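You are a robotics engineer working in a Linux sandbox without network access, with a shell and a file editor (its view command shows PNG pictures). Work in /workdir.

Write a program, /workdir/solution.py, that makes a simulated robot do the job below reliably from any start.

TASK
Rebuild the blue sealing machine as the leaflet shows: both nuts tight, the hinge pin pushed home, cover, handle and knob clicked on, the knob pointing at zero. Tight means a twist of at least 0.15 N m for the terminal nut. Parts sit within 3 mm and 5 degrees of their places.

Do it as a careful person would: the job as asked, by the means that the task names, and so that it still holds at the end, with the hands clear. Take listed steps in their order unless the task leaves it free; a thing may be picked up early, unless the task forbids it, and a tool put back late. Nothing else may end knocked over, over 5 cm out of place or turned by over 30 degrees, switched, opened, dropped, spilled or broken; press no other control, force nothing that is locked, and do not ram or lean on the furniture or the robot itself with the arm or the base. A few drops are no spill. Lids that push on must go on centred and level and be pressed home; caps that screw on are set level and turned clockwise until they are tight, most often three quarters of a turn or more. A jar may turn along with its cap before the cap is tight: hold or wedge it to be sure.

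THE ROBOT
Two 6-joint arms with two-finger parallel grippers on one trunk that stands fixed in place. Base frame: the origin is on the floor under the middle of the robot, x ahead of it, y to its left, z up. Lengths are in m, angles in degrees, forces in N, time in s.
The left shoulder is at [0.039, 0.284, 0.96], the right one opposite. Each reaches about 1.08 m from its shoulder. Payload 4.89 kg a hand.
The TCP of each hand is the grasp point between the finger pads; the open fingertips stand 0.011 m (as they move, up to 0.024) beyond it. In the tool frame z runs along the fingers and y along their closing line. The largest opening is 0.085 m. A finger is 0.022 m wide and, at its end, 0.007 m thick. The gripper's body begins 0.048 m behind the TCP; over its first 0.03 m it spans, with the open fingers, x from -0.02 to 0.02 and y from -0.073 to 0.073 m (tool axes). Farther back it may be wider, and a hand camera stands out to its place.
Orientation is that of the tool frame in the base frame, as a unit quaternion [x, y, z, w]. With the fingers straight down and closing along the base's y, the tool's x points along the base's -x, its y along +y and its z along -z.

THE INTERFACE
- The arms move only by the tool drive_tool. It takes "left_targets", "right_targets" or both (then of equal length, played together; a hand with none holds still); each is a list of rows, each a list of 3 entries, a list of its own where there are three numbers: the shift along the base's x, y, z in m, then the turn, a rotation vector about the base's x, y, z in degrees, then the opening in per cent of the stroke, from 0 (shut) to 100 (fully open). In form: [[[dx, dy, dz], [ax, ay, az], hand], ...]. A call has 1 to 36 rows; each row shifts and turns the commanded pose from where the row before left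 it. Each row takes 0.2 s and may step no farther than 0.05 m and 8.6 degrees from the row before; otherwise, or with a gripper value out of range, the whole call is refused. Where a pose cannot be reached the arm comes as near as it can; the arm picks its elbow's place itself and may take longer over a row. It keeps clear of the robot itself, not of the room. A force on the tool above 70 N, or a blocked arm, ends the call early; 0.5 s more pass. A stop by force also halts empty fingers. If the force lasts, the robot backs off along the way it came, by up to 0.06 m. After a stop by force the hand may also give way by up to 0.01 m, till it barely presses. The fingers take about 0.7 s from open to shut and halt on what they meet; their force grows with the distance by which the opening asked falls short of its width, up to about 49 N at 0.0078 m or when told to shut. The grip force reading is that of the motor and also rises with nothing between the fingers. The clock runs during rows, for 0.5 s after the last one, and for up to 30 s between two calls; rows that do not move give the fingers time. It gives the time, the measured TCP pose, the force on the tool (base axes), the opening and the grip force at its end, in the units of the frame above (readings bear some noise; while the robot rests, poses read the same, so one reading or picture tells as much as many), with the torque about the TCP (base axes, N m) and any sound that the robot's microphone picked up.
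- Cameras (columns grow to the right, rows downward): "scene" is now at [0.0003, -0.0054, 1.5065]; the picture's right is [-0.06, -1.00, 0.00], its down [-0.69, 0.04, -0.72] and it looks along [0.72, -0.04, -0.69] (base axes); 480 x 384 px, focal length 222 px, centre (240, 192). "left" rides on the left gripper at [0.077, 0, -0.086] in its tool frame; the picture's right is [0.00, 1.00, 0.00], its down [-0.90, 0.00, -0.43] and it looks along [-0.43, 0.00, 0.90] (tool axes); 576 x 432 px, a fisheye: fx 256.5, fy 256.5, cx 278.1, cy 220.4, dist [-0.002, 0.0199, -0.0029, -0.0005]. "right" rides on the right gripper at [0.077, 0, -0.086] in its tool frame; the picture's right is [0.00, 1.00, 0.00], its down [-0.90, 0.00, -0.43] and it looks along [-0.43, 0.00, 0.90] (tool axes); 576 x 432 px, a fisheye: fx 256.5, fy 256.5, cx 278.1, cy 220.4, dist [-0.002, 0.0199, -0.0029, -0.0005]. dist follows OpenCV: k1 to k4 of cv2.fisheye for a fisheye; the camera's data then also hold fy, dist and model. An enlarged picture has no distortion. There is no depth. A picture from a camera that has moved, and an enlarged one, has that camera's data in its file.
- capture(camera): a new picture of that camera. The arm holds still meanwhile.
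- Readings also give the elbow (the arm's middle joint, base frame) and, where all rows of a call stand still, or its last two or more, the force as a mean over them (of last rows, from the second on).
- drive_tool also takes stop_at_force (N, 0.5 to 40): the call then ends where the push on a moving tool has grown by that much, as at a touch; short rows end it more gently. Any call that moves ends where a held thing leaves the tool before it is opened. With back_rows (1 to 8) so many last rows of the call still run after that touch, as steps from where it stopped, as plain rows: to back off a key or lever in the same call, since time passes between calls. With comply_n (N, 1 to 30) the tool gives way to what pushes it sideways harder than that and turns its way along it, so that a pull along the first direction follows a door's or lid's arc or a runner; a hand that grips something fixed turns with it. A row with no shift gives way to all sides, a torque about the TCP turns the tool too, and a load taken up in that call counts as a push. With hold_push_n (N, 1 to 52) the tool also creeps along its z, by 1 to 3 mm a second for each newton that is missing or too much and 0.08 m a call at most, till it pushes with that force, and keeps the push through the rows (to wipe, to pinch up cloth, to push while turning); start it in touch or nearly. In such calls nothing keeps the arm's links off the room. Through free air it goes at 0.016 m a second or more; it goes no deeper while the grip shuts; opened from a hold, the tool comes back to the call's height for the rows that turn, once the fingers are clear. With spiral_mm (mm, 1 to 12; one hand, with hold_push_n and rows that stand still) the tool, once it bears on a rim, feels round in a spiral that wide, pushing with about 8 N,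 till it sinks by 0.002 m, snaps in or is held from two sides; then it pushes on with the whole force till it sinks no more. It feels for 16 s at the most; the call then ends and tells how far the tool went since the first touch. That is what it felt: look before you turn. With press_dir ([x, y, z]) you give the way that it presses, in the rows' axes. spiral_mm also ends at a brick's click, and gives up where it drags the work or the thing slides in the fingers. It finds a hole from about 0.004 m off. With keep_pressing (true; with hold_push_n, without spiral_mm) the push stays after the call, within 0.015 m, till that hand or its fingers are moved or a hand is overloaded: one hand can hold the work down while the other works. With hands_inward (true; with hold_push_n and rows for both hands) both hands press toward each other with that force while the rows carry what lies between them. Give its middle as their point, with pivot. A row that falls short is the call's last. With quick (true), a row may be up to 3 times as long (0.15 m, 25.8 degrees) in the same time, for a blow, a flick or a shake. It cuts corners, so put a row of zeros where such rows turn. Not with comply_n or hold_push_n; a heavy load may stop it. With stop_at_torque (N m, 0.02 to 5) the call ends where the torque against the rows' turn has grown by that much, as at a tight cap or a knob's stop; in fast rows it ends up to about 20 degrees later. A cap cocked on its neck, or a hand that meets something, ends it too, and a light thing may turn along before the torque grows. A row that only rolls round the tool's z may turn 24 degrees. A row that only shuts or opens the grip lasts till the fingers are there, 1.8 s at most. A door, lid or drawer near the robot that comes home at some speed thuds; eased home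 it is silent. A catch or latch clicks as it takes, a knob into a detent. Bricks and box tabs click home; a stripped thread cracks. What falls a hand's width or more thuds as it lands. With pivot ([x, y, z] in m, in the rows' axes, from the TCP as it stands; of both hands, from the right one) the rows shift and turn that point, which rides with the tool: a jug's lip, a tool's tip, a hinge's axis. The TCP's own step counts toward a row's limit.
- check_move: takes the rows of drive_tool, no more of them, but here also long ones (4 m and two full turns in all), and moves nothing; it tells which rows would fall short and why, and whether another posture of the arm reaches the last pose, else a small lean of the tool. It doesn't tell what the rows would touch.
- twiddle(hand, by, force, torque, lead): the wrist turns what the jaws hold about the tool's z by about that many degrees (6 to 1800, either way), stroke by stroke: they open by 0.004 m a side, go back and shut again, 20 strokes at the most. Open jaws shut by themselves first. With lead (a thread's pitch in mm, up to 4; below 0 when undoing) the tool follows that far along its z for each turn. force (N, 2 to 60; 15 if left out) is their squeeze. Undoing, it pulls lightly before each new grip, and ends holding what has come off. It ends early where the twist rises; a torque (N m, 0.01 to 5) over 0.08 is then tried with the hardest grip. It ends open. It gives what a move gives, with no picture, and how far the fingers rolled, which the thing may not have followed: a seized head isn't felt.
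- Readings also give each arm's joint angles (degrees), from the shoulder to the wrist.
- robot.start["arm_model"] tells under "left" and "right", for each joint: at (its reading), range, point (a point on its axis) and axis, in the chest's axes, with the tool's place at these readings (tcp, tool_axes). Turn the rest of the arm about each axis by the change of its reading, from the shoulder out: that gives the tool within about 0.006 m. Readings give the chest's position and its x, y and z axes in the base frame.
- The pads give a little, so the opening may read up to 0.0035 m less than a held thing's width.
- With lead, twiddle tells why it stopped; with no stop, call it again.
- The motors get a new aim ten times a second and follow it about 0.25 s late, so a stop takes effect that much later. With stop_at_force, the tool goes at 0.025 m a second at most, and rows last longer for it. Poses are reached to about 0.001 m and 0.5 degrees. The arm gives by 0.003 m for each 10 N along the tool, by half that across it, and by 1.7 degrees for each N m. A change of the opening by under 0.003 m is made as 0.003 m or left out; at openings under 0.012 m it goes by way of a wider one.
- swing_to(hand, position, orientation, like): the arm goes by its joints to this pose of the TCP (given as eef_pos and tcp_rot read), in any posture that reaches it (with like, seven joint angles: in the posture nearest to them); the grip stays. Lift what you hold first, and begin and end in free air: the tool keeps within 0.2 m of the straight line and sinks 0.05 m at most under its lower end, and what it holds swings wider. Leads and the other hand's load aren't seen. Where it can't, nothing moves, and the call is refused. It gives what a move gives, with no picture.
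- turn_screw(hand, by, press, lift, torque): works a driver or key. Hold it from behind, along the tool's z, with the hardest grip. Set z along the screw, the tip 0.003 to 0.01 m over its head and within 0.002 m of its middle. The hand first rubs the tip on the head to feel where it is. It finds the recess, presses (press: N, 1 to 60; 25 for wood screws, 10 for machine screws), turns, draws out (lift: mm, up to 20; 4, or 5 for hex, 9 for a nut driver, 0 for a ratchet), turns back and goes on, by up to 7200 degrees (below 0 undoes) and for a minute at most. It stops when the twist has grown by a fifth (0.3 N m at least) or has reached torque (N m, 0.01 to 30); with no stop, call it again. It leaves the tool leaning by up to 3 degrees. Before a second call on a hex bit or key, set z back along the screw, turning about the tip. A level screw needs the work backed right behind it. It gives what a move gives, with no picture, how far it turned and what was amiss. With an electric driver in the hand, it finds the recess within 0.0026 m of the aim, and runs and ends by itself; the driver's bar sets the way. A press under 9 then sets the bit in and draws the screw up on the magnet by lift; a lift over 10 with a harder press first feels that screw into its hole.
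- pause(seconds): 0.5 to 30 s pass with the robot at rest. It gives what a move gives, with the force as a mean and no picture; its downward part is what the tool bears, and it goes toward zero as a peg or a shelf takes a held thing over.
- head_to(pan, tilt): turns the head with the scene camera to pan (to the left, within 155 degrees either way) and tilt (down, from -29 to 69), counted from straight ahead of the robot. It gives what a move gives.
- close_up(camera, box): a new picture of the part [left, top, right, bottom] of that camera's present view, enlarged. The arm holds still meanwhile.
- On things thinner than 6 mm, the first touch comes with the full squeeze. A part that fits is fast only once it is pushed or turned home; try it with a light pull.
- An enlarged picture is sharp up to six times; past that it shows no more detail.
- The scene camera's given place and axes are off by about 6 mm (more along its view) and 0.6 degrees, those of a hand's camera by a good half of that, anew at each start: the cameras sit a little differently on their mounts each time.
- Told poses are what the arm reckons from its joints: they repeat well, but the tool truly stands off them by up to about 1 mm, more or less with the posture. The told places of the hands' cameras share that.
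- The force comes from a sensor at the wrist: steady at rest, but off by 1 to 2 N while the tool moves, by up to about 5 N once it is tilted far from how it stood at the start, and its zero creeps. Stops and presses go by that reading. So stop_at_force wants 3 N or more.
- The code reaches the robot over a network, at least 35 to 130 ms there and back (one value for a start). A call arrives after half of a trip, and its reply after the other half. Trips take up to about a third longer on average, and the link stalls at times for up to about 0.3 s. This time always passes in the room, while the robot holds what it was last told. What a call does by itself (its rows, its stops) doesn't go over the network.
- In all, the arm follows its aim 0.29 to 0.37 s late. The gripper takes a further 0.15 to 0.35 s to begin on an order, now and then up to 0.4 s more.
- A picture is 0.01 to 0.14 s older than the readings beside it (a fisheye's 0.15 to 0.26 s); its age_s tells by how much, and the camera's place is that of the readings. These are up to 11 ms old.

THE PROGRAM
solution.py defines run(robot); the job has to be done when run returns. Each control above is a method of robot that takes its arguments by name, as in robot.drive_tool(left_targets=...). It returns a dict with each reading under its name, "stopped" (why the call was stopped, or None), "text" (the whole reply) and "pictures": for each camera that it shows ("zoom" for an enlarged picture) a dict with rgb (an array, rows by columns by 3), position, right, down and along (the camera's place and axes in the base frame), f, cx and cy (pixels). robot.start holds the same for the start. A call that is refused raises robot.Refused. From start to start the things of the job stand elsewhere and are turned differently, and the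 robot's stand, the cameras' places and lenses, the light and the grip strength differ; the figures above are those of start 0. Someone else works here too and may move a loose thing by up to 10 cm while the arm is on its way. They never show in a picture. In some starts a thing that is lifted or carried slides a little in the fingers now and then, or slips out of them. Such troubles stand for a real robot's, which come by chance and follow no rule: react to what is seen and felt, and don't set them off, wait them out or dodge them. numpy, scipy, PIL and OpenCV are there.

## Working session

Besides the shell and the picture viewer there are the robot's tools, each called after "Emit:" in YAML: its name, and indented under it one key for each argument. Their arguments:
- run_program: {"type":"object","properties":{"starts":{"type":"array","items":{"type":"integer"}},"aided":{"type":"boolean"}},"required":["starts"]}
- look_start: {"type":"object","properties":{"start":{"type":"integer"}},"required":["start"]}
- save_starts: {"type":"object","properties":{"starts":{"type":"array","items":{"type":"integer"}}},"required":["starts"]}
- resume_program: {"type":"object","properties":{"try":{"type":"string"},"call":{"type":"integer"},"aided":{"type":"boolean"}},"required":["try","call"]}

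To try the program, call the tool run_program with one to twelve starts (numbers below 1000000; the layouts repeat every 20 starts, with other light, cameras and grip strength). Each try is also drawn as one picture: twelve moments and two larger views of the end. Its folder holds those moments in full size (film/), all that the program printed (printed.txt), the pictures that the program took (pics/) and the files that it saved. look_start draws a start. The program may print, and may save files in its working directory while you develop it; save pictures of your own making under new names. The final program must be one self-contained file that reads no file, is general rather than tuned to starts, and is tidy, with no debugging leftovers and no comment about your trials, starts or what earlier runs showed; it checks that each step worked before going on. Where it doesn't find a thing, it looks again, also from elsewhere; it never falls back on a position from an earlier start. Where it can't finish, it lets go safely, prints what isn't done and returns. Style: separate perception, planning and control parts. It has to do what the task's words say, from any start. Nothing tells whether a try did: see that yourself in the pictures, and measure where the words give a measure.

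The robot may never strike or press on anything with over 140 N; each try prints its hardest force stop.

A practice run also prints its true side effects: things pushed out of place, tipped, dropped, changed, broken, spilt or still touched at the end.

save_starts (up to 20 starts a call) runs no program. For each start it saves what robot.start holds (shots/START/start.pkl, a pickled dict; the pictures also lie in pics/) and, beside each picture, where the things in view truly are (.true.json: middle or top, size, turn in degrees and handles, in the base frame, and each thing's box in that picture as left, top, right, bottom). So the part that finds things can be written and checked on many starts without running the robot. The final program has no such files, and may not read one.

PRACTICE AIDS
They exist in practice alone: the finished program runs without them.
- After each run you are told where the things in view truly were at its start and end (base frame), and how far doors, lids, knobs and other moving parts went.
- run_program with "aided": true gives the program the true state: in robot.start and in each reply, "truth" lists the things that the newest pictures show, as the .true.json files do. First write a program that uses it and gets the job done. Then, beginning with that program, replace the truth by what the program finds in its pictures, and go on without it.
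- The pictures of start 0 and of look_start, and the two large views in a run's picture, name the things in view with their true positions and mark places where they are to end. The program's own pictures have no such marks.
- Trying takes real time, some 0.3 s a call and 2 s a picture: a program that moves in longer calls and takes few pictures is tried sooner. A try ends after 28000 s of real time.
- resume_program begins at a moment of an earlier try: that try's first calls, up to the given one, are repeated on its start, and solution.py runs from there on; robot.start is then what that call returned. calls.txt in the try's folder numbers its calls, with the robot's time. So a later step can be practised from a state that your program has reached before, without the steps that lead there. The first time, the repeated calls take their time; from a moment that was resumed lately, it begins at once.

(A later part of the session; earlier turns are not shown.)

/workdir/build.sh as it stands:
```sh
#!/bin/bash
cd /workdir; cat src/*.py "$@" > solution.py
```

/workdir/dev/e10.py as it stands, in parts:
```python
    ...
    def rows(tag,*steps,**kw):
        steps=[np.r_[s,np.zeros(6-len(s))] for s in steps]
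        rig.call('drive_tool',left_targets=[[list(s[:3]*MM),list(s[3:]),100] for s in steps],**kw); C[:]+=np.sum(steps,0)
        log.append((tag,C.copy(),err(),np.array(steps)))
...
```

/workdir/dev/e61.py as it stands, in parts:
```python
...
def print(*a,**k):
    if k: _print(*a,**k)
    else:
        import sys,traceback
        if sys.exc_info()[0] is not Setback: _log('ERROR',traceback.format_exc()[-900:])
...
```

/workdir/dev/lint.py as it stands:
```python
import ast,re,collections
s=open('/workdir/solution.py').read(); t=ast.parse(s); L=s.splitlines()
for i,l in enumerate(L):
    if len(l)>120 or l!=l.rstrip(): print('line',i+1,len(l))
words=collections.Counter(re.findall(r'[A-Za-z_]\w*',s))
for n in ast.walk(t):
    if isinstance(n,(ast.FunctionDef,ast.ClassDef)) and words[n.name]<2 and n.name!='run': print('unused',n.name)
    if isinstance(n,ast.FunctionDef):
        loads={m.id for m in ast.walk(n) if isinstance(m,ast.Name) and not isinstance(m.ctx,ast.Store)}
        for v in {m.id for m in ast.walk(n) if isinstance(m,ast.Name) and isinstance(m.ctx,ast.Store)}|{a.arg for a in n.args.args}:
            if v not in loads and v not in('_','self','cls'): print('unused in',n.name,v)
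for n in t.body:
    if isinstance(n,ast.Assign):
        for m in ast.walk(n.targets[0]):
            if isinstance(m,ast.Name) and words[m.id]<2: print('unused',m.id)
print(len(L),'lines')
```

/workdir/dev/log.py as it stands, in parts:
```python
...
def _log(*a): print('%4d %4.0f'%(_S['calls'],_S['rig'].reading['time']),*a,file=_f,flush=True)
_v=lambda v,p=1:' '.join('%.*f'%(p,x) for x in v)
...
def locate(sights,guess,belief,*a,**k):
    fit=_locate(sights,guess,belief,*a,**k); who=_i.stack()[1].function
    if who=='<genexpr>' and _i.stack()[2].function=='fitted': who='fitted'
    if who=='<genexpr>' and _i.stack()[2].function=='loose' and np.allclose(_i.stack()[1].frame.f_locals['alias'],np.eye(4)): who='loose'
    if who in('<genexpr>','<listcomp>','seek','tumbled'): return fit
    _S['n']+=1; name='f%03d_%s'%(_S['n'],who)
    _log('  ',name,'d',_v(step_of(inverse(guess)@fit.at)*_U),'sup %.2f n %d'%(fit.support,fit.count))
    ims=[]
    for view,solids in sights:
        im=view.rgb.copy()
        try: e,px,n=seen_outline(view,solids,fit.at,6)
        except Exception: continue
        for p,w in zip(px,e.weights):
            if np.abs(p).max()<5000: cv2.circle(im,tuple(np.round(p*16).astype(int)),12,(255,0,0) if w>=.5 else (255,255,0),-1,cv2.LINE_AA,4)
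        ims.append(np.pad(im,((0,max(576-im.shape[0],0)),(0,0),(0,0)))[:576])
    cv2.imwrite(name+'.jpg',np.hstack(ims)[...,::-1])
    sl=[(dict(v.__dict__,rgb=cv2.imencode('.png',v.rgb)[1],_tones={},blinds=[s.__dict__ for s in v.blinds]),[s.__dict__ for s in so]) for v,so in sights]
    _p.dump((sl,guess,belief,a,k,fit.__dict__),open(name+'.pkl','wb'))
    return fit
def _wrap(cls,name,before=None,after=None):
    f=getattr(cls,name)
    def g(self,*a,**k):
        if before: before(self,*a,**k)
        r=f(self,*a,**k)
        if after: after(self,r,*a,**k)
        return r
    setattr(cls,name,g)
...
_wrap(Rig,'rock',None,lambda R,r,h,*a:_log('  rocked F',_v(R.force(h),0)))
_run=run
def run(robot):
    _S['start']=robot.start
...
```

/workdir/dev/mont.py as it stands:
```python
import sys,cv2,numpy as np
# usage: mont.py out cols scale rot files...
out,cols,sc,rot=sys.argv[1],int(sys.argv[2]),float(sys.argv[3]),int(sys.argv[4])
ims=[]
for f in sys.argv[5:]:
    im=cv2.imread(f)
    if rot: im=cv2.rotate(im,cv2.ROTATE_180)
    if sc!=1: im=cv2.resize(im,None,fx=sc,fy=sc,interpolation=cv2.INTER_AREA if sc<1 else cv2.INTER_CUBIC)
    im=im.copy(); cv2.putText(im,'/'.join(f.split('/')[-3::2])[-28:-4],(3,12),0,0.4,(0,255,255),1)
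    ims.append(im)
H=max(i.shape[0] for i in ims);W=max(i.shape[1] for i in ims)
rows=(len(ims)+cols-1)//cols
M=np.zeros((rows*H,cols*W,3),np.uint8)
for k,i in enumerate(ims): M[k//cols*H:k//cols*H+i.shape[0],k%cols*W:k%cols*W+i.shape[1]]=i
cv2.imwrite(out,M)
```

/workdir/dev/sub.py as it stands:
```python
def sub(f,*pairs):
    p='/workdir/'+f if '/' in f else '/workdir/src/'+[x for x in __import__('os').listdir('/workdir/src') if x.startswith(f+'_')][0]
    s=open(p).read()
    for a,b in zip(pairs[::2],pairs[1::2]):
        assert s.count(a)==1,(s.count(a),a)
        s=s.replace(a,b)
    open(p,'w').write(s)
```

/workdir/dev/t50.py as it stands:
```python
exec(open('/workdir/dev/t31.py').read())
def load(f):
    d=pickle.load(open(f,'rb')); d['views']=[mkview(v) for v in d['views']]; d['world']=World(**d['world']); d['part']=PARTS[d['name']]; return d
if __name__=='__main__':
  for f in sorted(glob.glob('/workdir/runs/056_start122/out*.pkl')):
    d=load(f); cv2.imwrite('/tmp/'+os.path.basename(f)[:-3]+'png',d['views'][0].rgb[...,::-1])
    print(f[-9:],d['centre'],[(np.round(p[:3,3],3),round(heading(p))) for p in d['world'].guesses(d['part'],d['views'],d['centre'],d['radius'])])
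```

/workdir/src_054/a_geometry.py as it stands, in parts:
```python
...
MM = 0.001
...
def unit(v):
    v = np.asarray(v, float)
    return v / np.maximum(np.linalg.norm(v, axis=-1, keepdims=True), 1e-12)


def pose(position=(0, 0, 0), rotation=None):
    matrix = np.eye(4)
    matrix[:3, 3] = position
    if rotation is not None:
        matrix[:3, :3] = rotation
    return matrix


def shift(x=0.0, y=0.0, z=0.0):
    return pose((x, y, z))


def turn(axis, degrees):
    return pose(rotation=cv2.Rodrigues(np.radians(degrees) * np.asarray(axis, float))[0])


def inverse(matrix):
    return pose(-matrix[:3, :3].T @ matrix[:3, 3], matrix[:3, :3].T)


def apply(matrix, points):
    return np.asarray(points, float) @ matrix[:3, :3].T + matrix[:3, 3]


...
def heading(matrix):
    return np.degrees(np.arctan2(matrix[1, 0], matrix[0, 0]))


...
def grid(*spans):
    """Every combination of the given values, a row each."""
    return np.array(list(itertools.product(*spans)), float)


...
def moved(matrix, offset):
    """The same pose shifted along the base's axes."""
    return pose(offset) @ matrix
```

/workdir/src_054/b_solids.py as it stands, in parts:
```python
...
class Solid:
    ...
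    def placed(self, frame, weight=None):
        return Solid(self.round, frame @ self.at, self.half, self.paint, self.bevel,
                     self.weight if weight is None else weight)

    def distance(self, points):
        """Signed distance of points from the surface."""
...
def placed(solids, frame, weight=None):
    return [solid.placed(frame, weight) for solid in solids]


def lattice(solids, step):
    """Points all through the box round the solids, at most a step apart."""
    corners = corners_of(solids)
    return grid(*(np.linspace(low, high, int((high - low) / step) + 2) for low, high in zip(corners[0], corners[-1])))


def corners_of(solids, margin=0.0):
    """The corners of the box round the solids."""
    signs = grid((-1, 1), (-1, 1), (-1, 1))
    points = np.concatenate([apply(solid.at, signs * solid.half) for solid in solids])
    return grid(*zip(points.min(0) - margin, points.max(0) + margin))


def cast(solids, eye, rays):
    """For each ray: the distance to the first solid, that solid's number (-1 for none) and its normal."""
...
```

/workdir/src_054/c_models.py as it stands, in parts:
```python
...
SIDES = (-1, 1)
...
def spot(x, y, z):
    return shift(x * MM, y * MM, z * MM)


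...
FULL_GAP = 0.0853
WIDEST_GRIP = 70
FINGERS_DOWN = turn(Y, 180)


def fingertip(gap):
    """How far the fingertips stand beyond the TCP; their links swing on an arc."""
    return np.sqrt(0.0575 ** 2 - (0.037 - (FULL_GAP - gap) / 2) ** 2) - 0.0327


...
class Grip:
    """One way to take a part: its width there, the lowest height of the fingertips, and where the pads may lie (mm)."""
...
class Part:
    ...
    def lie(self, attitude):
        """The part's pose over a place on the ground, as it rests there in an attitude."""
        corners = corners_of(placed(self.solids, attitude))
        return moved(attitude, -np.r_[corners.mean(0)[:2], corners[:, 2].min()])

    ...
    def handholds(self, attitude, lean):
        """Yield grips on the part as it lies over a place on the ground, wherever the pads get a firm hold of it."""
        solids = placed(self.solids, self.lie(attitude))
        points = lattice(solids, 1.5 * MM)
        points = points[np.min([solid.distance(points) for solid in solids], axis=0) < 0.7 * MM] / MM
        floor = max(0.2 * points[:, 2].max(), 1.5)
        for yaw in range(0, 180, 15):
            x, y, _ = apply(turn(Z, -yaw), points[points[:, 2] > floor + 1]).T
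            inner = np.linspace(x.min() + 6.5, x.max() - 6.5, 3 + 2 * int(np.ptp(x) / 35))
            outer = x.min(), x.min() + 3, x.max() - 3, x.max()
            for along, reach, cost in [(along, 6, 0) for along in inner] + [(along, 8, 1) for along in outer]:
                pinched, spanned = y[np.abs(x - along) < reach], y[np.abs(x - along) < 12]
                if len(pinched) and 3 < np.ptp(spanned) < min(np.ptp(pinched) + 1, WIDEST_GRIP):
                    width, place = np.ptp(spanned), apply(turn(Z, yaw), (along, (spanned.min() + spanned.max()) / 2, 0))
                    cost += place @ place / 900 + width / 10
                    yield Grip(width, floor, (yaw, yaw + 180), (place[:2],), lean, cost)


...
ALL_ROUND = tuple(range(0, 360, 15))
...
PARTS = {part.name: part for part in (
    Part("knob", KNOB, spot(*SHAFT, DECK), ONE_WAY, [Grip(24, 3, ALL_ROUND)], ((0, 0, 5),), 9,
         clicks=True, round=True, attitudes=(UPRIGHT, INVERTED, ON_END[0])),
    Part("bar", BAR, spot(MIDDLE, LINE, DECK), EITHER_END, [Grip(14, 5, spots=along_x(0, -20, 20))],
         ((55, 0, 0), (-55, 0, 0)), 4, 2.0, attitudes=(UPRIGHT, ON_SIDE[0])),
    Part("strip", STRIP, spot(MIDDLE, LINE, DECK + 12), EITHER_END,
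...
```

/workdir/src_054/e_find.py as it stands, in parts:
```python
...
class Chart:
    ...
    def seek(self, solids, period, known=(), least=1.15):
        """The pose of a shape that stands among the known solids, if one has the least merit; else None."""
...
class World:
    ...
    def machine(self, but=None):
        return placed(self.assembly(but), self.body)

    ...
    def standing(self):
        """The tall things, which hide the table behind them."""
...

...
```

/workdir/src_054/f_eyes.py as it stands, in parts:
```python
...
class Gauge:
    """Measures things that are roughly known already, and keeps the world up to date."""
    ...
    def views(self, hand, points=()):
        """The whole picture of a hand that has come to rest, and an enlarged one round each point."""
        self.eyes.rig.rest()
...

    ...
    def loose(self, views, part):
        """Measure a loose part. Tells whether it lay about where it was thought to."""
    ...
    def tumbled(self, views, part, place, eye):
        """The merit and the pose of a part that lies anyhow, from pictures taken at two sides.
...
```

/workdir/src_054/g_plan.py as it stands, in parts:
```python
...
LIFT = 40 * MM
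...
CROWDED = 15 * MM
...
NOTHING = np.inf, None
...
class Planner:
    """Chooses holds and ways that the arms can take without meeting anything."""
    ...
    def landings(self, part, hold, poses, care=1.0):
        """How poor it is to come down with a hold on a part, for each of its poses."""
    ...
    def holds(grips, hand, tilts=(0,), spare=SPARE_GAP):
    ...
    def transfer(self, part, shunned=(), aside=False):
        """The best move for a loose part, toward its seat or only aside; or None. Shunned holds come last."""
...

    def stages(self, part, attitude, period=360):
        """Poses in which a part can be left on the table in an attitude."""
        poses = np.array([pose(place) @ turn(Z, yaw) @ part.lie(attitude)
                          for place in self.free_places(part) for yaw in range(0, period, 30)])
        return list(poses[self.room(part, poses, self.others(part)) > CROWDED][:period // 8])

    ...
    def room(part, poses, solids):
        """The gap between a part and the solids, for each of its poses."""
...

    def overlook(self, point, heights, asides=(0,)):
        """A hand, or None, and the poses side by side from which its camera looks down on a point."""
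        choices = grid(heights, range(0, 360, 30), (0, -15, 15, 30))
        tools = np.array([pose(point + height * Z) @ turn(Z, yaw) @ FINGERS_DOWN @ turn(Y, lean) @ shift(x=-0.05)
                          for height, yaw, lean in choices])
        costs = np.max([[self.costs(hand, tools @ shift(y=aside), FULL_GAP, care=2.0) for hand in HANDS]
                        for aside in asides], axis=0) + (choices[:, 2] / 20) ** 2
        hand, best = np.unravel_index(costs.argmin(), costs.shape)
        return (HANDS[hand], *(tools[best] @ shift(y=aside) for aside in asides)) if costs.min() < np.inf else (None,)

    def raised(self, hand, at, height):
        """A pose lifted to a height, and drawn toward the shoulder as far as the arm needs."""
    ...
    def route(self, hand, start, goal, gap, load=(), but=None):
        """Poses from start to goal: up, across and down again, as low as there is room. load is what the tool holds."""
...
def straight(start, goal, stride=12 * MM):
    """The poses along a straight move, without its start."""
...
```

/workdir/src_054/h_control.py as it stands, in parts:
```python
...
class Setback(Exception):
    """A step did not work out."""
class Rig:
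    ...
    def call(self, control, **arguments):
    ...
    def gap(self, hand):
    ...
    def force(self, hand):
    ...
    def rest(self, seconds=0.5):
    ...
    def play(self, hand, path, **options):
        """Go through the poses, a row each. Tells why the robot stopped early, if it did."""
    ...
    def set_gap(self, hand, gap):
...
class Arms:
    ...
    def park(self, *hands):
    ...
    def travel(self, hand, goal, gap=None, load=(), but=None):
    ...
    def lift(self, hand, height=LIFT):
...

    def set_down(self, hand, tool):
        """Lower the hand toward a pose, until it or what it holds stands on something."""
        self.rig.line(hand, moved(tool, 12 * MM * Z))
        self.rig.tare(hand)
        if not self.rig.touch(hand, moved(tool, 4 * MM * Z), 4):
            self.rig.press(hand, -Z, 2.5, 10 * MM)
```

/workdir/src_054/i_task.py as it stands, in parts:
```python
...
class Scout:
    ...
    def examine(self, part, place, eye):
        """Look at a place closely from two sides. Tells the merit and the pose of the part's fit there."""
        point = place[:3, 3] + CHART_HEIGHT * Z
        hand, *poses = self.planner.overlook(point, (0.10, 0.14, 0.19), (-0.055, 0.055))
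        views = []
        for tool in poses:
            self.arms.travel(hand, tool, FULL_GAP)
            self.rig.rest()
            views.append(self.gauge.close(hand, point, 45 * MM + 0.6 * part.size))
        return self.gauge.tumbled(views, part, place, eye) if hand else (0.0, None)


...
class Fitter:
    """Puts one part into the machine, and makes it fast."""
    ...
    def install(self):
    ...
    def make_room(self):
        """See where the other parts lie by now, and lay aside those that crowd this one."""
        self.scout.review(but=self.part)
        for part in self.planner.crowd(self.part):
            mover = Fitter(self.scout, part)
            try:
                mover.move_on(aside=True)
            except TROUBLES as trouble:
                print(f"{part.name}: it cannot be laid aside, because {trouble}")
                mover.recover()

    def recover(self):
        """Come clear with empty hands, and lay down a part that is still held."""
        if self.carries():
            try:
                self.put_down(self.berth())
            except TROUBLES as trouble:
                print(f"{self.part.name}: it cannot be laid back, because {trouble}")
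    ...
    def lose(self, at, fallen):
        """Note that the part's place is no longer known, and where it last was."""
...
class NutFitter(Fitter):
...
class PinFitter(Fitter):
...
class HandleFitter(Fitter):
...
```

View /tmp/m.png

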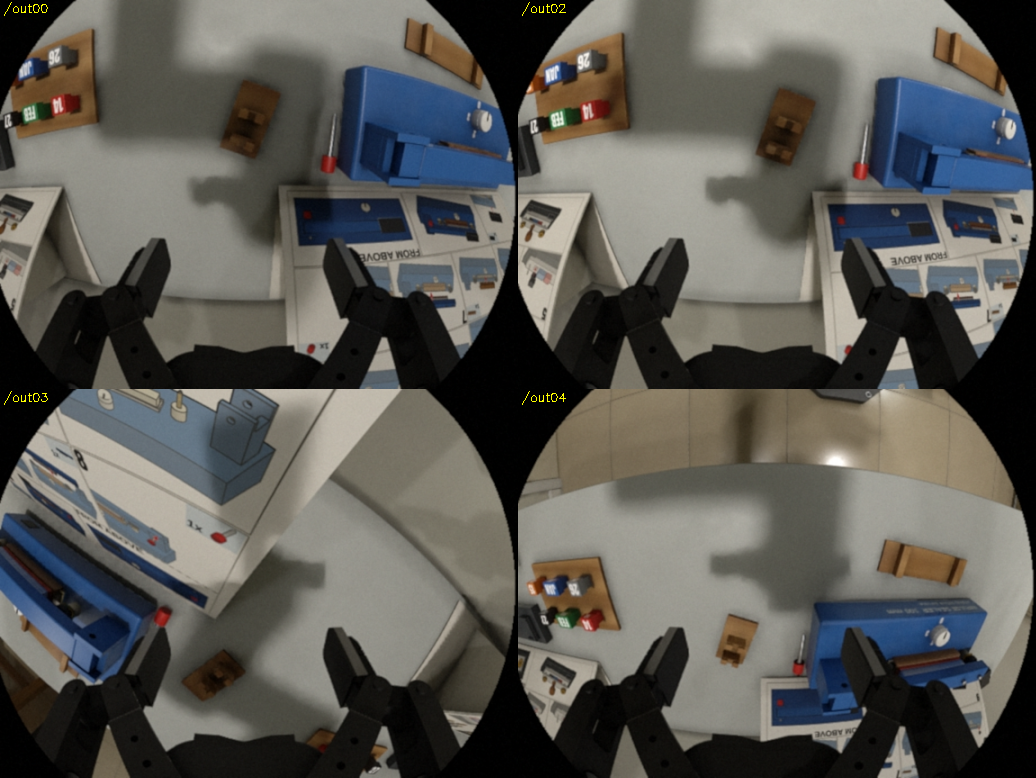

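View /workdir/runs/056_start122/f003_tumbled.jpg

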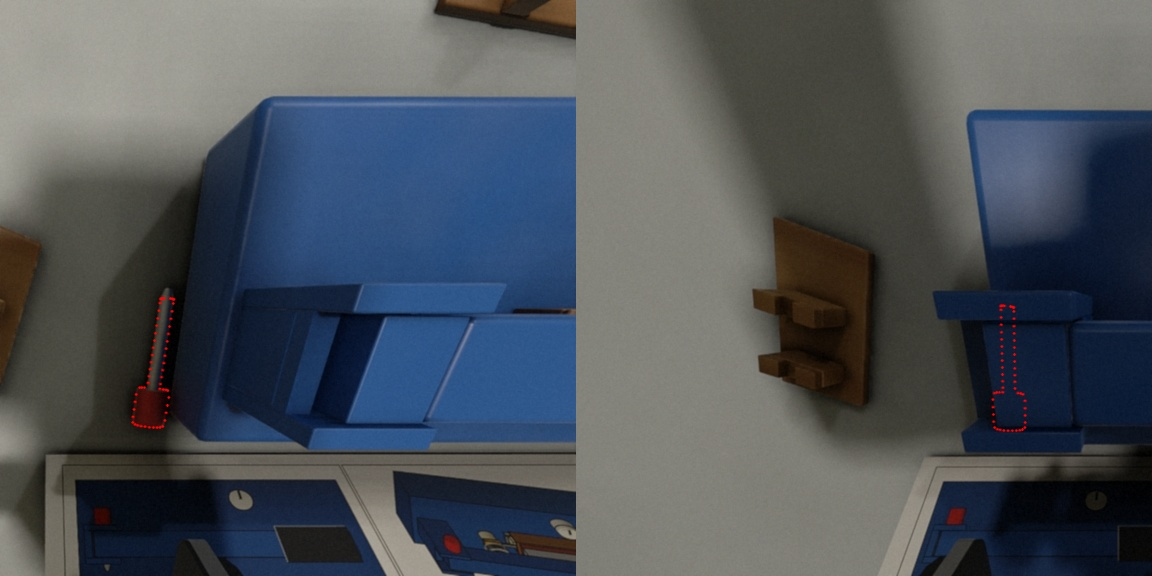

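```bash
cd /workdir && export OMP_NUM_THREADS=1 OPENBLAS_NUM_THREADS=1; sed -n '/def hit/,/^def /p' src/b_solids.py | head -40; cat > dev/t51.py <<'EOF'
exec(open('/workdir/dev/t50.py').read().split("if __name__")[0])
d=load('/workdir/runs/056_start122/f003_tumbled.pkl'); w=d['world']; part=d['part']
st=pickle.load(open('/workdir/runs/055_start122/state_pin.pkl','rb'))
if not os.path.exists('/workdir/dev/at122.pkl'): pickle.dump(Gauge(None,w).tumbled(d['views'],part,d['place'],d['eye'])[1],open('/workdir/dev/at122.pkl','wb'))
at=pickle.load(open('/workdir/dev/at122.pkl','rb')); w.loose['pin']=at; P=Planner(st['start'],w)
if __name__=='__main__':
    print((inverse(w.body)@at)[:3]*[1,1,1,1000], (inverse(w.body)@w.leaflet)[:3,3]*1000)
    t=time.time(); p=P.transfer(part); print(time.time()-t)
    if p: H=p.hold; T=inverse(w.body)@at@p.first@H.pick; print(H.hand,'rough',p.rough,'w',H.width,'anchor',H.anchor[:3,3]*1000,'cost',H.cost,'spare',H.spare,'tool',T[:3,3]*1000,T[:3,2],T[:3,1])
EOF
python3 dev/t51.py
```

```text
    def hit(self, eye, rays):
        """How far each ray goes until it enters (inf if never), and the surface's normal there."""
        start = (eye - self.at[:3, 3]) @ self.at[:3, :3]
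        way = rays @ self.at[:3, :3]
        way = np.where(np.abs(way) < 1e-9, 1e-9, way)
        middle, spread = -start / way, self.half / np.abs(way)
        near, far = middle - spread, middle + spread
        if self.round:
            a = way[:, 0] ** 2 + way[:, 1] ** 2
            b = way[:, :2] @ start[:2]
            square = b * b - a * (start[:2] @ start[:2] - self.half[0] ** 2)
            root = np.sqrt(np.maximum(square, 0))
            near[:, :2] = np.where(square > 0, (-b - root) / a, np.inf)[:, None]
            far[:, :2] = ((-b + root) / a)[:, None]
        enter = near.max(1)
        met = (enter < far.min(1)) & (enter > 0)
        normals = np.eye(3)[near.argmax(1)]
        if self.round:
            wall = met & (normals[:, 2] == 0)
            normals[wall] = unit((start + enter[wall, None] * way[wall]) * (X + Y))
        return np.where(met, enter, np.inf), normals @ self.at[:3, :3].T

    def edges(self, eye, spacing):
        """Points, with tangents, on the edges that face the eye."""
        eye = (eye - self.at[:3, 3]) @ self.at[:3, :3]
        core = self.half - self.bevel
        lines = []
        if self.round:
            count = int(np.clip(2 * np.pi * core[0] / spacing, 20, 90))
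            angle = (np.arange(count) + 0.5) * 2 * np.pi / count
            out = np.c_[np.cos(angle), np.sin(angle), 0 * angle]
            for sign in (-1, 1):
                lines.append((out * core[0] + sign * core[2] * Z, np.cross(Z, out), out, sign * Z + 0 * out))
            away = np.hypot(eye[0], eye[1])
            if away > self.half[0] and core[2] > MM:
                along = _spaced(core[2], spacing)[:, None] * Z
                for sign in (-1, 1):
                    angle = np.arctan2(eye[1], eye[0]) + sign * np.arccos(self.half[0] / away)
                    sides = [np.array([np.cos(angle + a), np.sin(angle + a), 0]) + 0 * along for a in (-0.5, 0, 0.5)]
                    lines.append((along + sides[1] * core[0], Z + 0 * along, sides[0], sides[2]))
[[ -0.998  -0.069  -0.009 143.382]
 [  0.069  -0.988  -0.138  26.315]
 [  0.001  -0.138   0.99    6.881]] [-8.524 80.285  1.114]
6.80620551109314
right rough True w 0.06046118159871928 anchor [ 3.435 -2.912  3.92 ] cost 7.063109981164309 spare 0.016 tool [144.829  29.814  24.302] [-0.337 -0.066 -0.939] [ 0.191 -0.982  0.001]
```

```bash
cd /workdir && export OMP_NUM_THREADS=1 OPENBLAS_NUM_THREADS=1; cat > /tmp/ed5.py <<'EOF'
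exec(open('/workdir/dev/sub.py').read())
sub('c','''FINGERS_DOWN = turn(Y, 180)
''','''FINGERS_DOWN = turn(Y, 180)
HAND_CAMERA = spot(77, 0, -86)
''',
'''        solids = placed(self.solids, self.lie(attitude))
        points = lattice(solids, 1.5 * MM)
        points = points[np.min([solid.distance(points) for solid in solids], axis=0) < 0.7 * MM] / MM
''','''        points = points_in(placed(self.solids, self.lie(attitude))) / MM
''')
sub('b','''def corners_of(solids, margin=0.0):
''','''def points_in(solids):
    """Points close together all through the solids themselves."""
    points = lattice(solids, 1.5 * MM)
    return points[np.min([solid.distance(points) for solid in solids], axis=0) < 0.7 * MM]


def corners_of(solids, margin=0.0):
''')
sub('g','''    def overlook(self, point, heights, asides=(0,)):
        """A hand, or None, and the poses side by side from which its camera looks down on a point."""
''','''    def overlook(self, point, heights, asides=(0,), open_to=()):
        """A hand, or None, and the poses side by side from which its camera looks down on a point.

        If it can be, no tall thing stands between the camera and the points open_to.
        """
''',
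'''                        for aside in asides], axis=0) + (choices[:, 2] / 20) ** 2
''','''                        for aside in asides], axis=0) + (choices[:, 2] / 20) ** 2
        for aside, seen in itertools.product(asides, open_to):
            eyes = (tools @ shift(y=aside) @ HAND_CAMERA)[:, :3, 3]
            costs += 2 * np.isfinite(cast(self.world.standing(), seen, unit(eyes - seen))[0])
''',
'''    def stages(self, part, attitude, period=360):
''','''    def drag(self, part):
        """A hand, its pose on top of a part that lies by the machine's wall, and the shift that frees it; or None."""
        world, at = self.world, self.world.loose[part.name]
        points = apply(at, points_in(part.solids))
        tops = points[points[:, 2] > points[:, 2].max() - MM]
        top = tops[np.linalg.norm(tops - tops.mean(0), axis=1).argmin()]
        if points[:, 2].min() > world.table + 8 * MM or self.room(part, at[None], world.machine())[0] > 2 * CROWDED:
            return None
        ways = [apply(turn(Z, yaw), length * MM * X) for yaw in ALL_ROUND for length in (25, 45)]
        frame, others = pose(top) @ turn(Z, heading(world.body)), self.others(part)
        way = max(ways, key=lambda way: self.room(
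            part, np.array([moved(at, share * frame[:3, :3] @ way) for share in (0.3, 0.6, 1)]), others).sum())
        tips = Grip(0, 0, ALL_ROUND[::6], tuple(ahead * unit(way)[:2] for ahead in (0, 3, 6)), lean=20)
        options = [(self.landings(part, hold, [frame, frame @ pose(way)], 0.25).sum(), hold)
                   for hand in HANDS for hold in self.holds([tips], hand, spare=0)]
        hold = min([NOTHING] + options, key=lambda option: option[0])[1]
        return hold and (hold.hand, frame @ hold.tool, frame[:3, :3] @ way)

    def stages(self, part, attitude, period=360):
''')
sub('h','''    def set_down(self, hand, tool):
''','''    def drag(self, hand, tool, way):
        """Lay the shut fingertips on a thing, and draw it over the table under a light push."""
        self.travel(hand, moved(tool, LIFT * Z), 0)
        self.set_down(hand, tool)
        start = self.rig.tool(hand)
        self.rig.play(hand, straight(start, moved(start, way), 3 * MM), hold_push_n=5)
        self.lift(hand)

    def set_down(self, hand, tool):
''')
sub('i','''        hand, *poses = self.planner.overlook(point, (0.10, 0.14, 0.19), (-0.055, 0.055))
''','''        around = apply(place, grid((-8, 8), (-4, 4), [6]) * MM)
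        hand, *poses = self.planner.overlook(point, (0.10, 0.14, 0.19), (-0.055, 0.055), around)
''',
'''        """See where the other parts lie by now, and lay aside those that crowd this one."""
''','''        """See where the other parts lie by now, lay aside those that crowd this one, and draw it off the machine."""
''',
'''                mover.recover()
''','''                mover.recover()
        drag = self.planner.drag(self.part)
        if drag:
            hand, tool, way = drag
            self.lose(moved(self.world.loose[self.part.name], way), fallen=True)
            self.arms.drag(hand, tool, way)
            self.seek()
''')
EOF
python3 /tmp/ed5.py; cat > /tmp/a.py <<'EOF'
exec(open('/workdir/dev/t51.py').read().split("\nif __name__")[0])
t=time.time(); h,T,way=P.drag(part); print(time.time()-t,h); T=inverse(w.body)@T; print(T[:3]*[1,1,1,1000], way@w.body[:3,:3], apply(T,[[s*.011,0,fingertip(0)] for s in SIDES])*1000)
pl=d['place']; h,*ps=P.overlook(pl[:3,3]+.01*Z,(0.10, 0.14, 0.19), (-0.055, 0.055),apply(pl, grid((-8, 8), (-4, 4), [6]) * MM))
print(h,[(inverse(w.body)@p@HAND_CAMERA)[:3,3]*1000 for p in ps])
EOF
python3 /tmp/a.py; ./build.sh; python3 dev/lint.py
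```

```text
0.7137742042541504 right
[[ -0.985   0.     -0.175 153.945]
 [  0.      1.     -0.001  53.956]
 [  0.175  -0.001  -0.985  44.028]] [ 0.045 -0.    -0.   ] [[160.491  53.935  17.962]
 [138.829  53.938  21.806]]
right [array([138.911,  87.433, 235.779]), array([194.692,  -7.374, 235.791])]
2859 lines
```

```bash
cd /workdir && export OMP_NUM_THREADS=1 OPENBLAS_NUM_THREADS=1; cat > /tmp/ed6.py <<'EOF'
exec(open('/workdir/dev/sub.py').read())
s=open('/workdir/src/g_plan.py').read(); old=s[s.index('    def drag(self, part):'):s.index('    def stages(self')]
sub('g',old,'''    def drag(self, part):
        """A hand, its pose on top of a part that lies by the machine's wall, and the shift that frees it; or None."""
        world, at, others = self.world, self.world.loose[part.name], self.others(part)
        points = apply(at, points_in(part.solids))
        low, high = points[:, 2].min(), points[:, 2].max()
        if low > world.table + 8 * MM or self.room(part, at[None], world.machine())[0] > 1.5 * CROWDED:
            return None
        tops = points[points[:, 2] > high - 2.5 * MM, :2]
        top = shift(*tops[np.linalg.norm(tops - tops.mean(0), axis=1).argmin()], high) @ turn(Z, heading(world.body))
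        ways = [(top @ turn(Z, yaw))[:3, 0] * length * MM for yaw in ALL_ROUND for length in (25, 35, 45)]
        way = max(ways, key=lambda way: self.room(part, np.array([moved(at, way / 5), moved(at, way)]), others).sum())
        tips = Grip(0, 0, ALL_ROUND[::6], tuple(ahead * unit(way) @ top[:3, :2] for ahead in (0, 3, 6)), lean=20)
        options = [(self.landings(part, hold, [top, moved(top, way)], 0.25).sum(), hold)
                   for hand in HANDS for hold in self.holds([tips], hand, spare=0)]
        hold = min([NOTHING] + options, key=lambda option: option[0])[1]
        return hold and (hold.hand, top @ hold.tool, way)

''')
sub('i','grid((-8, 8), (-4, 4), [6])','grid((-8, 8), (-6, 6), [6])')
EOF
python3 /tmp/ed6.py; sed -i 's/(-4, 4), \[6\]/(-6, 6), [6]/' /tmp/a.py; python3 /tmp/a.py; ./build.sh; python3 dev/lint.py
python3 - <<'EOF'
exec(open('/workdir/dev/sub.py').read())
sub('./dev/log.py',"_run=run\n","""_wrap(Planner,'drag',None,lambda P,r,part:_log(' drag',r and (r[0],_v((inverse(P.world.body)@r[1])[:3,3]*1000),_v(r[1][:3,2]@P.world.body[:3,:3],2),_v(r[2]@P.world.body[:3,:3]*1000)),'from',_v((inverse(P.world.body)@P.world.loose[part.name])[:3,3]*1000)))
_wrap(Arms,'tug',None,lambda A,r,h:_log('  tug',r,_v(A.rig.force(h),1)))
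_run=run
""")
EOF
cat > dev/e76.py <<'EOF'
rig.rest()
for h in HANDS: rig.openings[h]=100*min(rig.gap(h)/FULL_GAP,1); arms.lift(h)
F=PinFitter(scout,PARTS['pin']); F.lose(world.loose['pin'],fallen=True); F.hemmed=True; F.astray=True
try: F.install()
except Setback as s: print('gave up',s)
arms.park(*HANDS)
EOF
./build.sh dev/log.py; echo "/workdir/runs/055_start122/state_pin.pkl /workdir/dev/e76.py" > resume.txt
```

```text
0.7651078701019287 right
[[ -0.985   0.     -0.175 153.742]
 [  0.      1.     -0.001  51.015]
 [  0.175  -0.001  -0.985  44.445]] [ 0.025 -0.    -0.   ] [[160.288  50.995  18.378]
 [138.626  50.998  22.222]]
right [array([138.911,  87.433, 235.779]), array([194.692,  -7.374, 235.791])]
2858 lines
```

Emit:
resume_program:
  try: "054_start122"
  call: 560

```text
start 122: the program ran to its end; ended at 1283 s after 216 calls; force stops 0; side effects: none; picture: runs/057_start122/film.png
truly, at the start (base frame, m): sealing machine body middle [0.795, -0.117, 0.781], turned -91.0 degrees; insulating bar middle [0.655, 0.092, 0.736], turned -116.0 degrees; heating strip middle [0.688, -0.095, 0.748], turned -97.0 degrees; pressing arm middle [0.655, -0.339, 0.751], turned -101.0 degrees; hinge pin middle [0.8, -0.345, 0.755], turned -110.0 degrees; terminal nut middle [0.898, 0.16, 0.736], turned 100.0 degrees; terminal nut middle [0.837, 0.083, 0.736], turned -177.0 degrees; strip cover middle [0.748, 0.147, 0.738], turned 98.0 degrees; arm handle middle [0.969, 0.226, 0.737], turned -146.0 degrees; timer knob middle [0.79, -0.442, 0.738], turned -148.0 degrees; pin rest middle [0.799, -0.346, 0.743], turned -110.0 degrees; strip rest middle [0.688, -0.095, 0.738], turned -97.0 degrees; year block middle [0.706, -0.553, 0.753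], turned -90.0 degrees; day block middle [0.761, -0.553, 0.753], turned -90.0 degrees; month block middle [0.706, -0.608, 0.753], turned -90.0 degrees; month block middle [0.761, -0.608, 0.753], turned -90.0 degrees
truly, at the end (base frame, m): sealing machine body middle [0.795, -0.115, 0.781], turned -90.0 degrees; insulating bar middle [0.811, -0.087, 0.785], turned 90.0 degrees; heating strip middle [0.81, -0.087, 0.793], turned 90.0 degrees; pressing arm middle [0.811, -0.113, 0.816], turned -90.0 degrees; hinge pin middle [0.805, -0.224, 0.822], turned 90.0 degrees; terminal nut middle [0.811, -0.17, 0.802], turned 37.0 degrees; terminal nut middle [0.81, -0.004, 0.802], turned 70.0 degrees; strip cover middle [0.811, -0.087, 0.787], turned 90.0 degrees; arm handle middle [0.969, 0.226, 0.737], turned -146.0 degrees; timer knob middle [0.764, -0.085, 0.787], turned -91.0 degrees
```

```bash
cd /workdir; grep "plan\|SETBACK\|drag\|examine\|  !\|fitted\|shut" runs/057_start122/log.txt | cut -c1-190; ls runs/057_start122/*tumbled.jpg; python3 dev/mont.py /tmp/m.png 1 0.7 0 runs/057_start122/*tumbled.jpg
```

```text
 523  999  examine 0.822 -0.255 0.727 -> 0.822 -0.258 0.735 86 up -0.0 -0.1 1.0 sup 1.42
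 530 1008  drag ('right', '152.9 47.8 43.9', '-0.17 -0.00 -0.98', '24.7 -24.7 -0.0') from 143.0 27.5 6.3
 561 1052  examine 0.798 -0.282 0.729 -> None
 575 1076  examine 0.846 -0.264 0.729 -> 0.808 -0.258 0.755 89 up -0.1 -0.0 1.0 sup 1.25
 581 1088  examine 0.793 -0.248 0.778 -> None
 588 1103  examine 0.749 -0.246 0.778 -> 0.765 -0.248 0.759 94 up -0.0 -0.1 1.0 sup 0.72
 594 1118  examine 0.751 -0.541 0.728 -> 0.752 -0.539 0.735 46 up -0.0 -0.1 1.0 sup 0.80
 605 1140  examine 0.801 -0.262 0.728 -> 0.802 -0.262 0.734 90 up -0.0 -0.1 1.0 sup 1.47
 605 1140  plan right lean 20 yaw -0 at -2 -3 4 cost 7.0 spare 16 src 0.802 -0.262 0.734 90 up -0.0 -0.1 1.0 STAGE 0.660 0.036 0.736 60 up -0.0 -0.1 1.0 ROUGH  pin
 613 1162    ! drive_tool stopped: stopped in row 3 (right hand): the held thing left the tool; the commanded pose is now the measured one heard: None
 614 1163   shut gap 18.3 force 42
 621 1174    ! drive_tool stopped: stopped in row 1 (right hand): the force on the tool changed by as much as was asked; the commanded pose now lies on the row's line, as far along as the to
 640 1197  examine 0.646 0.049 0.727 -> 0.646 0.050 0.734 59 up 0.0 -0.1 1.0 sup 1.62
 640 1197  plan right lean 0 yaw 90 at 0 -26 -2 cost 0.0 spare 16 src 0.646 0.050 0.734 59 up 0.0 -0.1 1.0    pin
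 650 1220   shut gap 15.6 force 42
 710 1276    f028_fitted d -0.2 17.0 0.1 -0.0 -0.0 -0.1 sup 0.90 n 117
 710 1276    f029_fitted d -0.2 17.0 0.1 -0.0 -0.0 -0.1 sup 0.90 n 117
runs/057_start122/f003_tumbled.jpg
runs/057_start122/f004_tumbled.jpg
runs/057_start122/f005_tumbled.jpg
runs/057_start122/f006_tumbled.jpg
runs/057_start122/f007_tumbled.jpg
runs/057_start122/f008_tumbled.jpg
runs/057_start122/f009_tumbled.jpg
runs/057_start122/f015_tumbled.jpg
```

View /tmp/m.png

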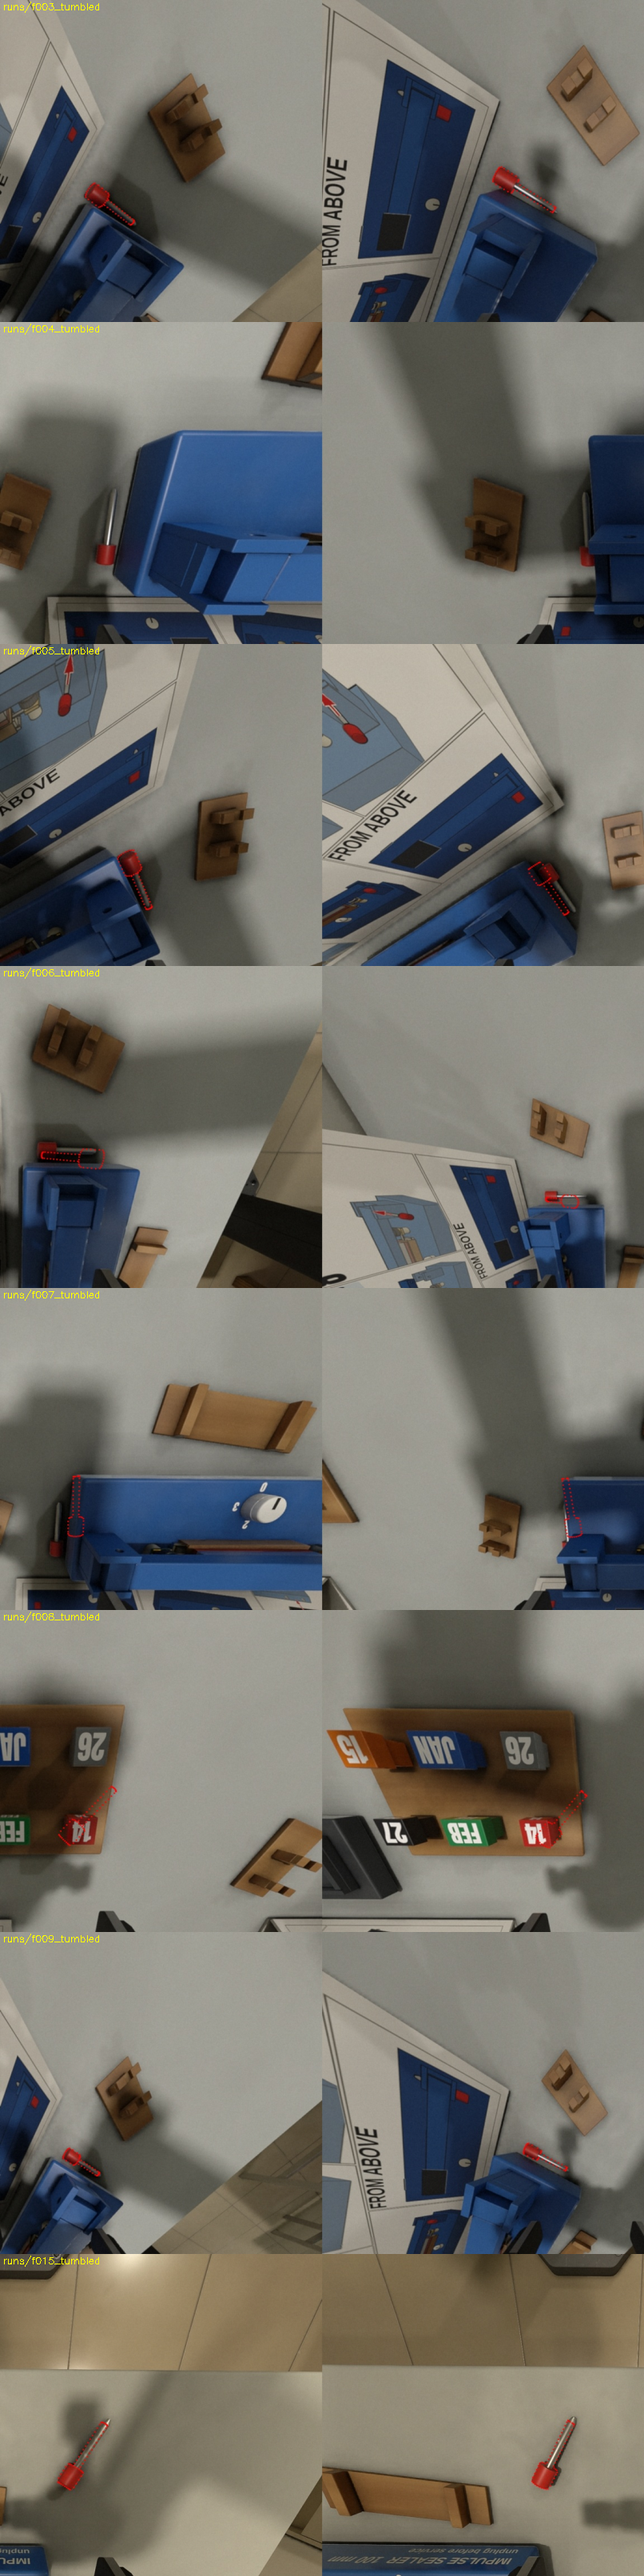

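```bash
cd /workdir && cat dev/e61.py; cat sm
```

```text
# ---- development: let go of some parts on purpose, to exercise the recovery
_carry=Fitter.carry; _dropped=set()
def _drop(F,at):
    rig,part,hand,planner=F.rig,F.part,F.hold.hand,F.planner
    rng=_S.setdefault('rng',np.random.default_rng(int(_S['start']['pictures']['scene']['rgb'].sum())))
    if part.name in _dropped or rng.random()>_SHARE: _dropped.add(part.name); return _carry(F,at)
    _dropped.add(part.name); path=planner.route(hand,rig.tool(hand),at@inverse(F.held),rig.gap(hand),placed(part.solids,F.held),part.name)
    if rng.random()<_TILT:
        t=rig.tool(hand); big=rng.random()<.6 and not part.rest
        ax=X if not part.round else unit(np.r_[rng.normal(size=2),0]); g=moved(t@turn(ax,rng.choice([-1,1])*(rng.uniform(48,58) if big and part.name!="arm" else rng.uniform(5,25))),np.r_[rng.uniform(-.02,.02,2)*bool(part.rest),.005])
        if np.isfinite(planner.costs(hand,g[None],FULL_GAP,part.name)[0]): rig.line(hand,g)
        rig.set_gap(hand,FULL_GAP); rig.line(hand,moved(t,.02*Z)); _log('DROP tilted')
    else:
        k=int(rng.integers(0,max(len(path)-2,1))); rows=[]; last=rig.tool(hand)
        for i,a in enumerate(path[:k+3]):
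            rows.append([(a[:3,3]-last[:3,3]).tolist(),Rotation.from_matrix(a[:3,:3]@last[:3,:3].T).as_rotvec(degrees=True).tolist(),0 if i<k else min(100,100*(F.hold.width+.008)/FULL_GAP)]); last=a
        for f in range(0,len(rows),36): rig.call('drive_tool',**{hand+'_targets':rows[f:f+36]})
        rig.set_gap(hand,F.hold.open_gap); _log('DROP %d/%d'%(k,len(path)))
    F.gauge.views(hand); raise Setback("dropped")
Fitter.carry=_drop; _SHARE,_TILT=1.0,.75
NutFitter.secure=lambda F:None
_inst=Fitter.install
def _in(F):
    try: _inst(F)
    except Exception:
        import traceback; _log('FAILED',traceback.format_exc()[-600:]); F.world.loose.pop(F.part.name,None); _print('FAILED',F.part.name)
        for h in HANDS: F.rig.set_gap(h,FULL_GAP)
        if F.part.name=='arm': raise Setback('arm')
Fitter.install=_in
_print=print
def print(*a,**k):
    if k: _print(*a,**k)
    else:
        import sys,traceback
        if sys.exc_info()[0] is not Setback: _log('ERROR',traceback.format_exc()[-900:])
_sf=Scout.seek_fallen
def _seek(S,part,near):
    try: _sf(S,part,near)
    except Setback as s:
        if 'nowhere' in str(s): raise KeyError('not found')
        raise
Scout.seek_fallen=_seek; ROUNDS=9
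#!/usr/bin/env python3
import sys,glob,re
for d in sorted(glob.glob('/workdir/runs/'+sys.argv[1])):
    L=open(d+'/log.txt').read()
    if '===== '+sys.argv[2] not in L: continue
    L=L.split('===== '+sys.argv[2])[1].split('=====')[0]; out=[]; lt=set()
    for l in L.splitlines()[1:]:
        w=l.split()
        if len(w)<3: continue
        if w[2]=='TRUE':
            m=re.search(r'(\S+) (\S+) (\S+) yaw \S+ tilt (\S+)',l); t='T(%.0f,%.0f,%.0f t%s)'%(float(m[1])*100,float(m[2])*100,float(m[3])*1000-730,m[4])
            if t not in lt: out.append(t)
            lt.add(t)
        elif w[2]=='examine': out.append('x' if w[-1]=='None' else 'X(%.0f,%.0f u%s s%s)'%(float(w[7])*100,float(w[8])*100,w[-3],w[-1]))
        elif w[2]=='plan': out.append('stage' if 'STAGE' in l else 'plan')
        elif w[2]=='SETBACK': out.append('[%s %s]'%(w[0],' '.join(w[3:9])))
        elif w[2] in('ERROR','FAILED','shut'): out.append(w[2])
    print(d.split('start')[1]+':',' '.join(out)[:int(sys.argv[3]) if sys.argv[3:] else 600])
```

```bash
cd /workdir && cat > dev/e62.py <<'EOF'

# ---- development: let go of each part once on its way, to exercise the recovery
_carry=Fitter.carry; _dropped=set()
def _drop(F,at):
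    rig,part,hand,planner=F.rig,F.part,F.hold.hand,F.planner
    rng=_S.setdefault('rng',np.random.default_rng(int(_S['start']['pictures']['scene']['rgb'].sum())))
    if part.name in _dropped or F is not _S['fitter']: return _carry(F,at)
    _dropped.add(part.name); path=planner.route(hand,rig.tool(hand),at@inverse(F.held),rig.gap(hand),placed(part.solids,F.held),part.name)
    k=int(rng.integers(1,max(len(path)-3,2))); rows=[]; last=rig.tool(hand)
    for i,a in enumerate(path[:k+4]):
        rows.append([(a[:3,3]-last[:3,3]).tolist(),Rotation.from_matrix(a[:3,:3]@last[:3,:3].T).as_rotvec(degrees=True).tolist(),0 if i<k else min(100,100*(F.hold.width+.008)/FULL_GAP)]); last=a
    for f in range(0,len(rows),36): rig.call('drive_tool',**{hand+'_targets':rows[f:f+36]})
    rig.set_gap(hand,F.hold.open_gap); _log('DROP %d/%d'%(k,len(path)))
    F.gauge.views(hand); raise Setback("dropped")
Fitter.carry=_drop
NutFitter.secure=HandleFitter.secure=lambda F:None
_sec=Fitter.secure
Fitter.secure=lambda F:None if F.part.name=='cover' else _sec(F)
_inst=Fitter.install
def _in(F):
    _S['began']=F.rig.reading['time']
    try: _inst(F)
    except Exception:
        import traceback; _log('FAILED',traceback.format_exc()[-300:]); F.world.loose.pop(F.part.name,None); _print('FAILED',F.part.name)
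        for h in HANDS: F.rig.set_gap(h,FULL_GAP)
        if F.part.name=='arm': raise Setback('arm')
Fitter.install=_in
_print=print
def print(*a,**k):
    if k: _print(*a,**k)
    else:
        import sys,traceback
        if sys.exc_info()[0] is not Setback: _log('ERROR',traceback.format_exc()[-900:])
def _cap(S,*a):
    if S.rig.reading['time']-_S['began']>600: raise KeyError('too long')
_wrap(Scout,'examine',_cap)
VAIN_SEARCHES,ROUNDS=1,10
EOF
python3 - <<'EOF'
exec(open('/workdir/dev/sub.py').read())
sub('./dev/log.py',"""    sl=[(dict(""","""    if fit.support>.65: return fit
    sl=[(dict(""")
EOF
rm -f resume.txt; ./build.sh dev/log.py dev/e62.py
```

```text
(no output)
```

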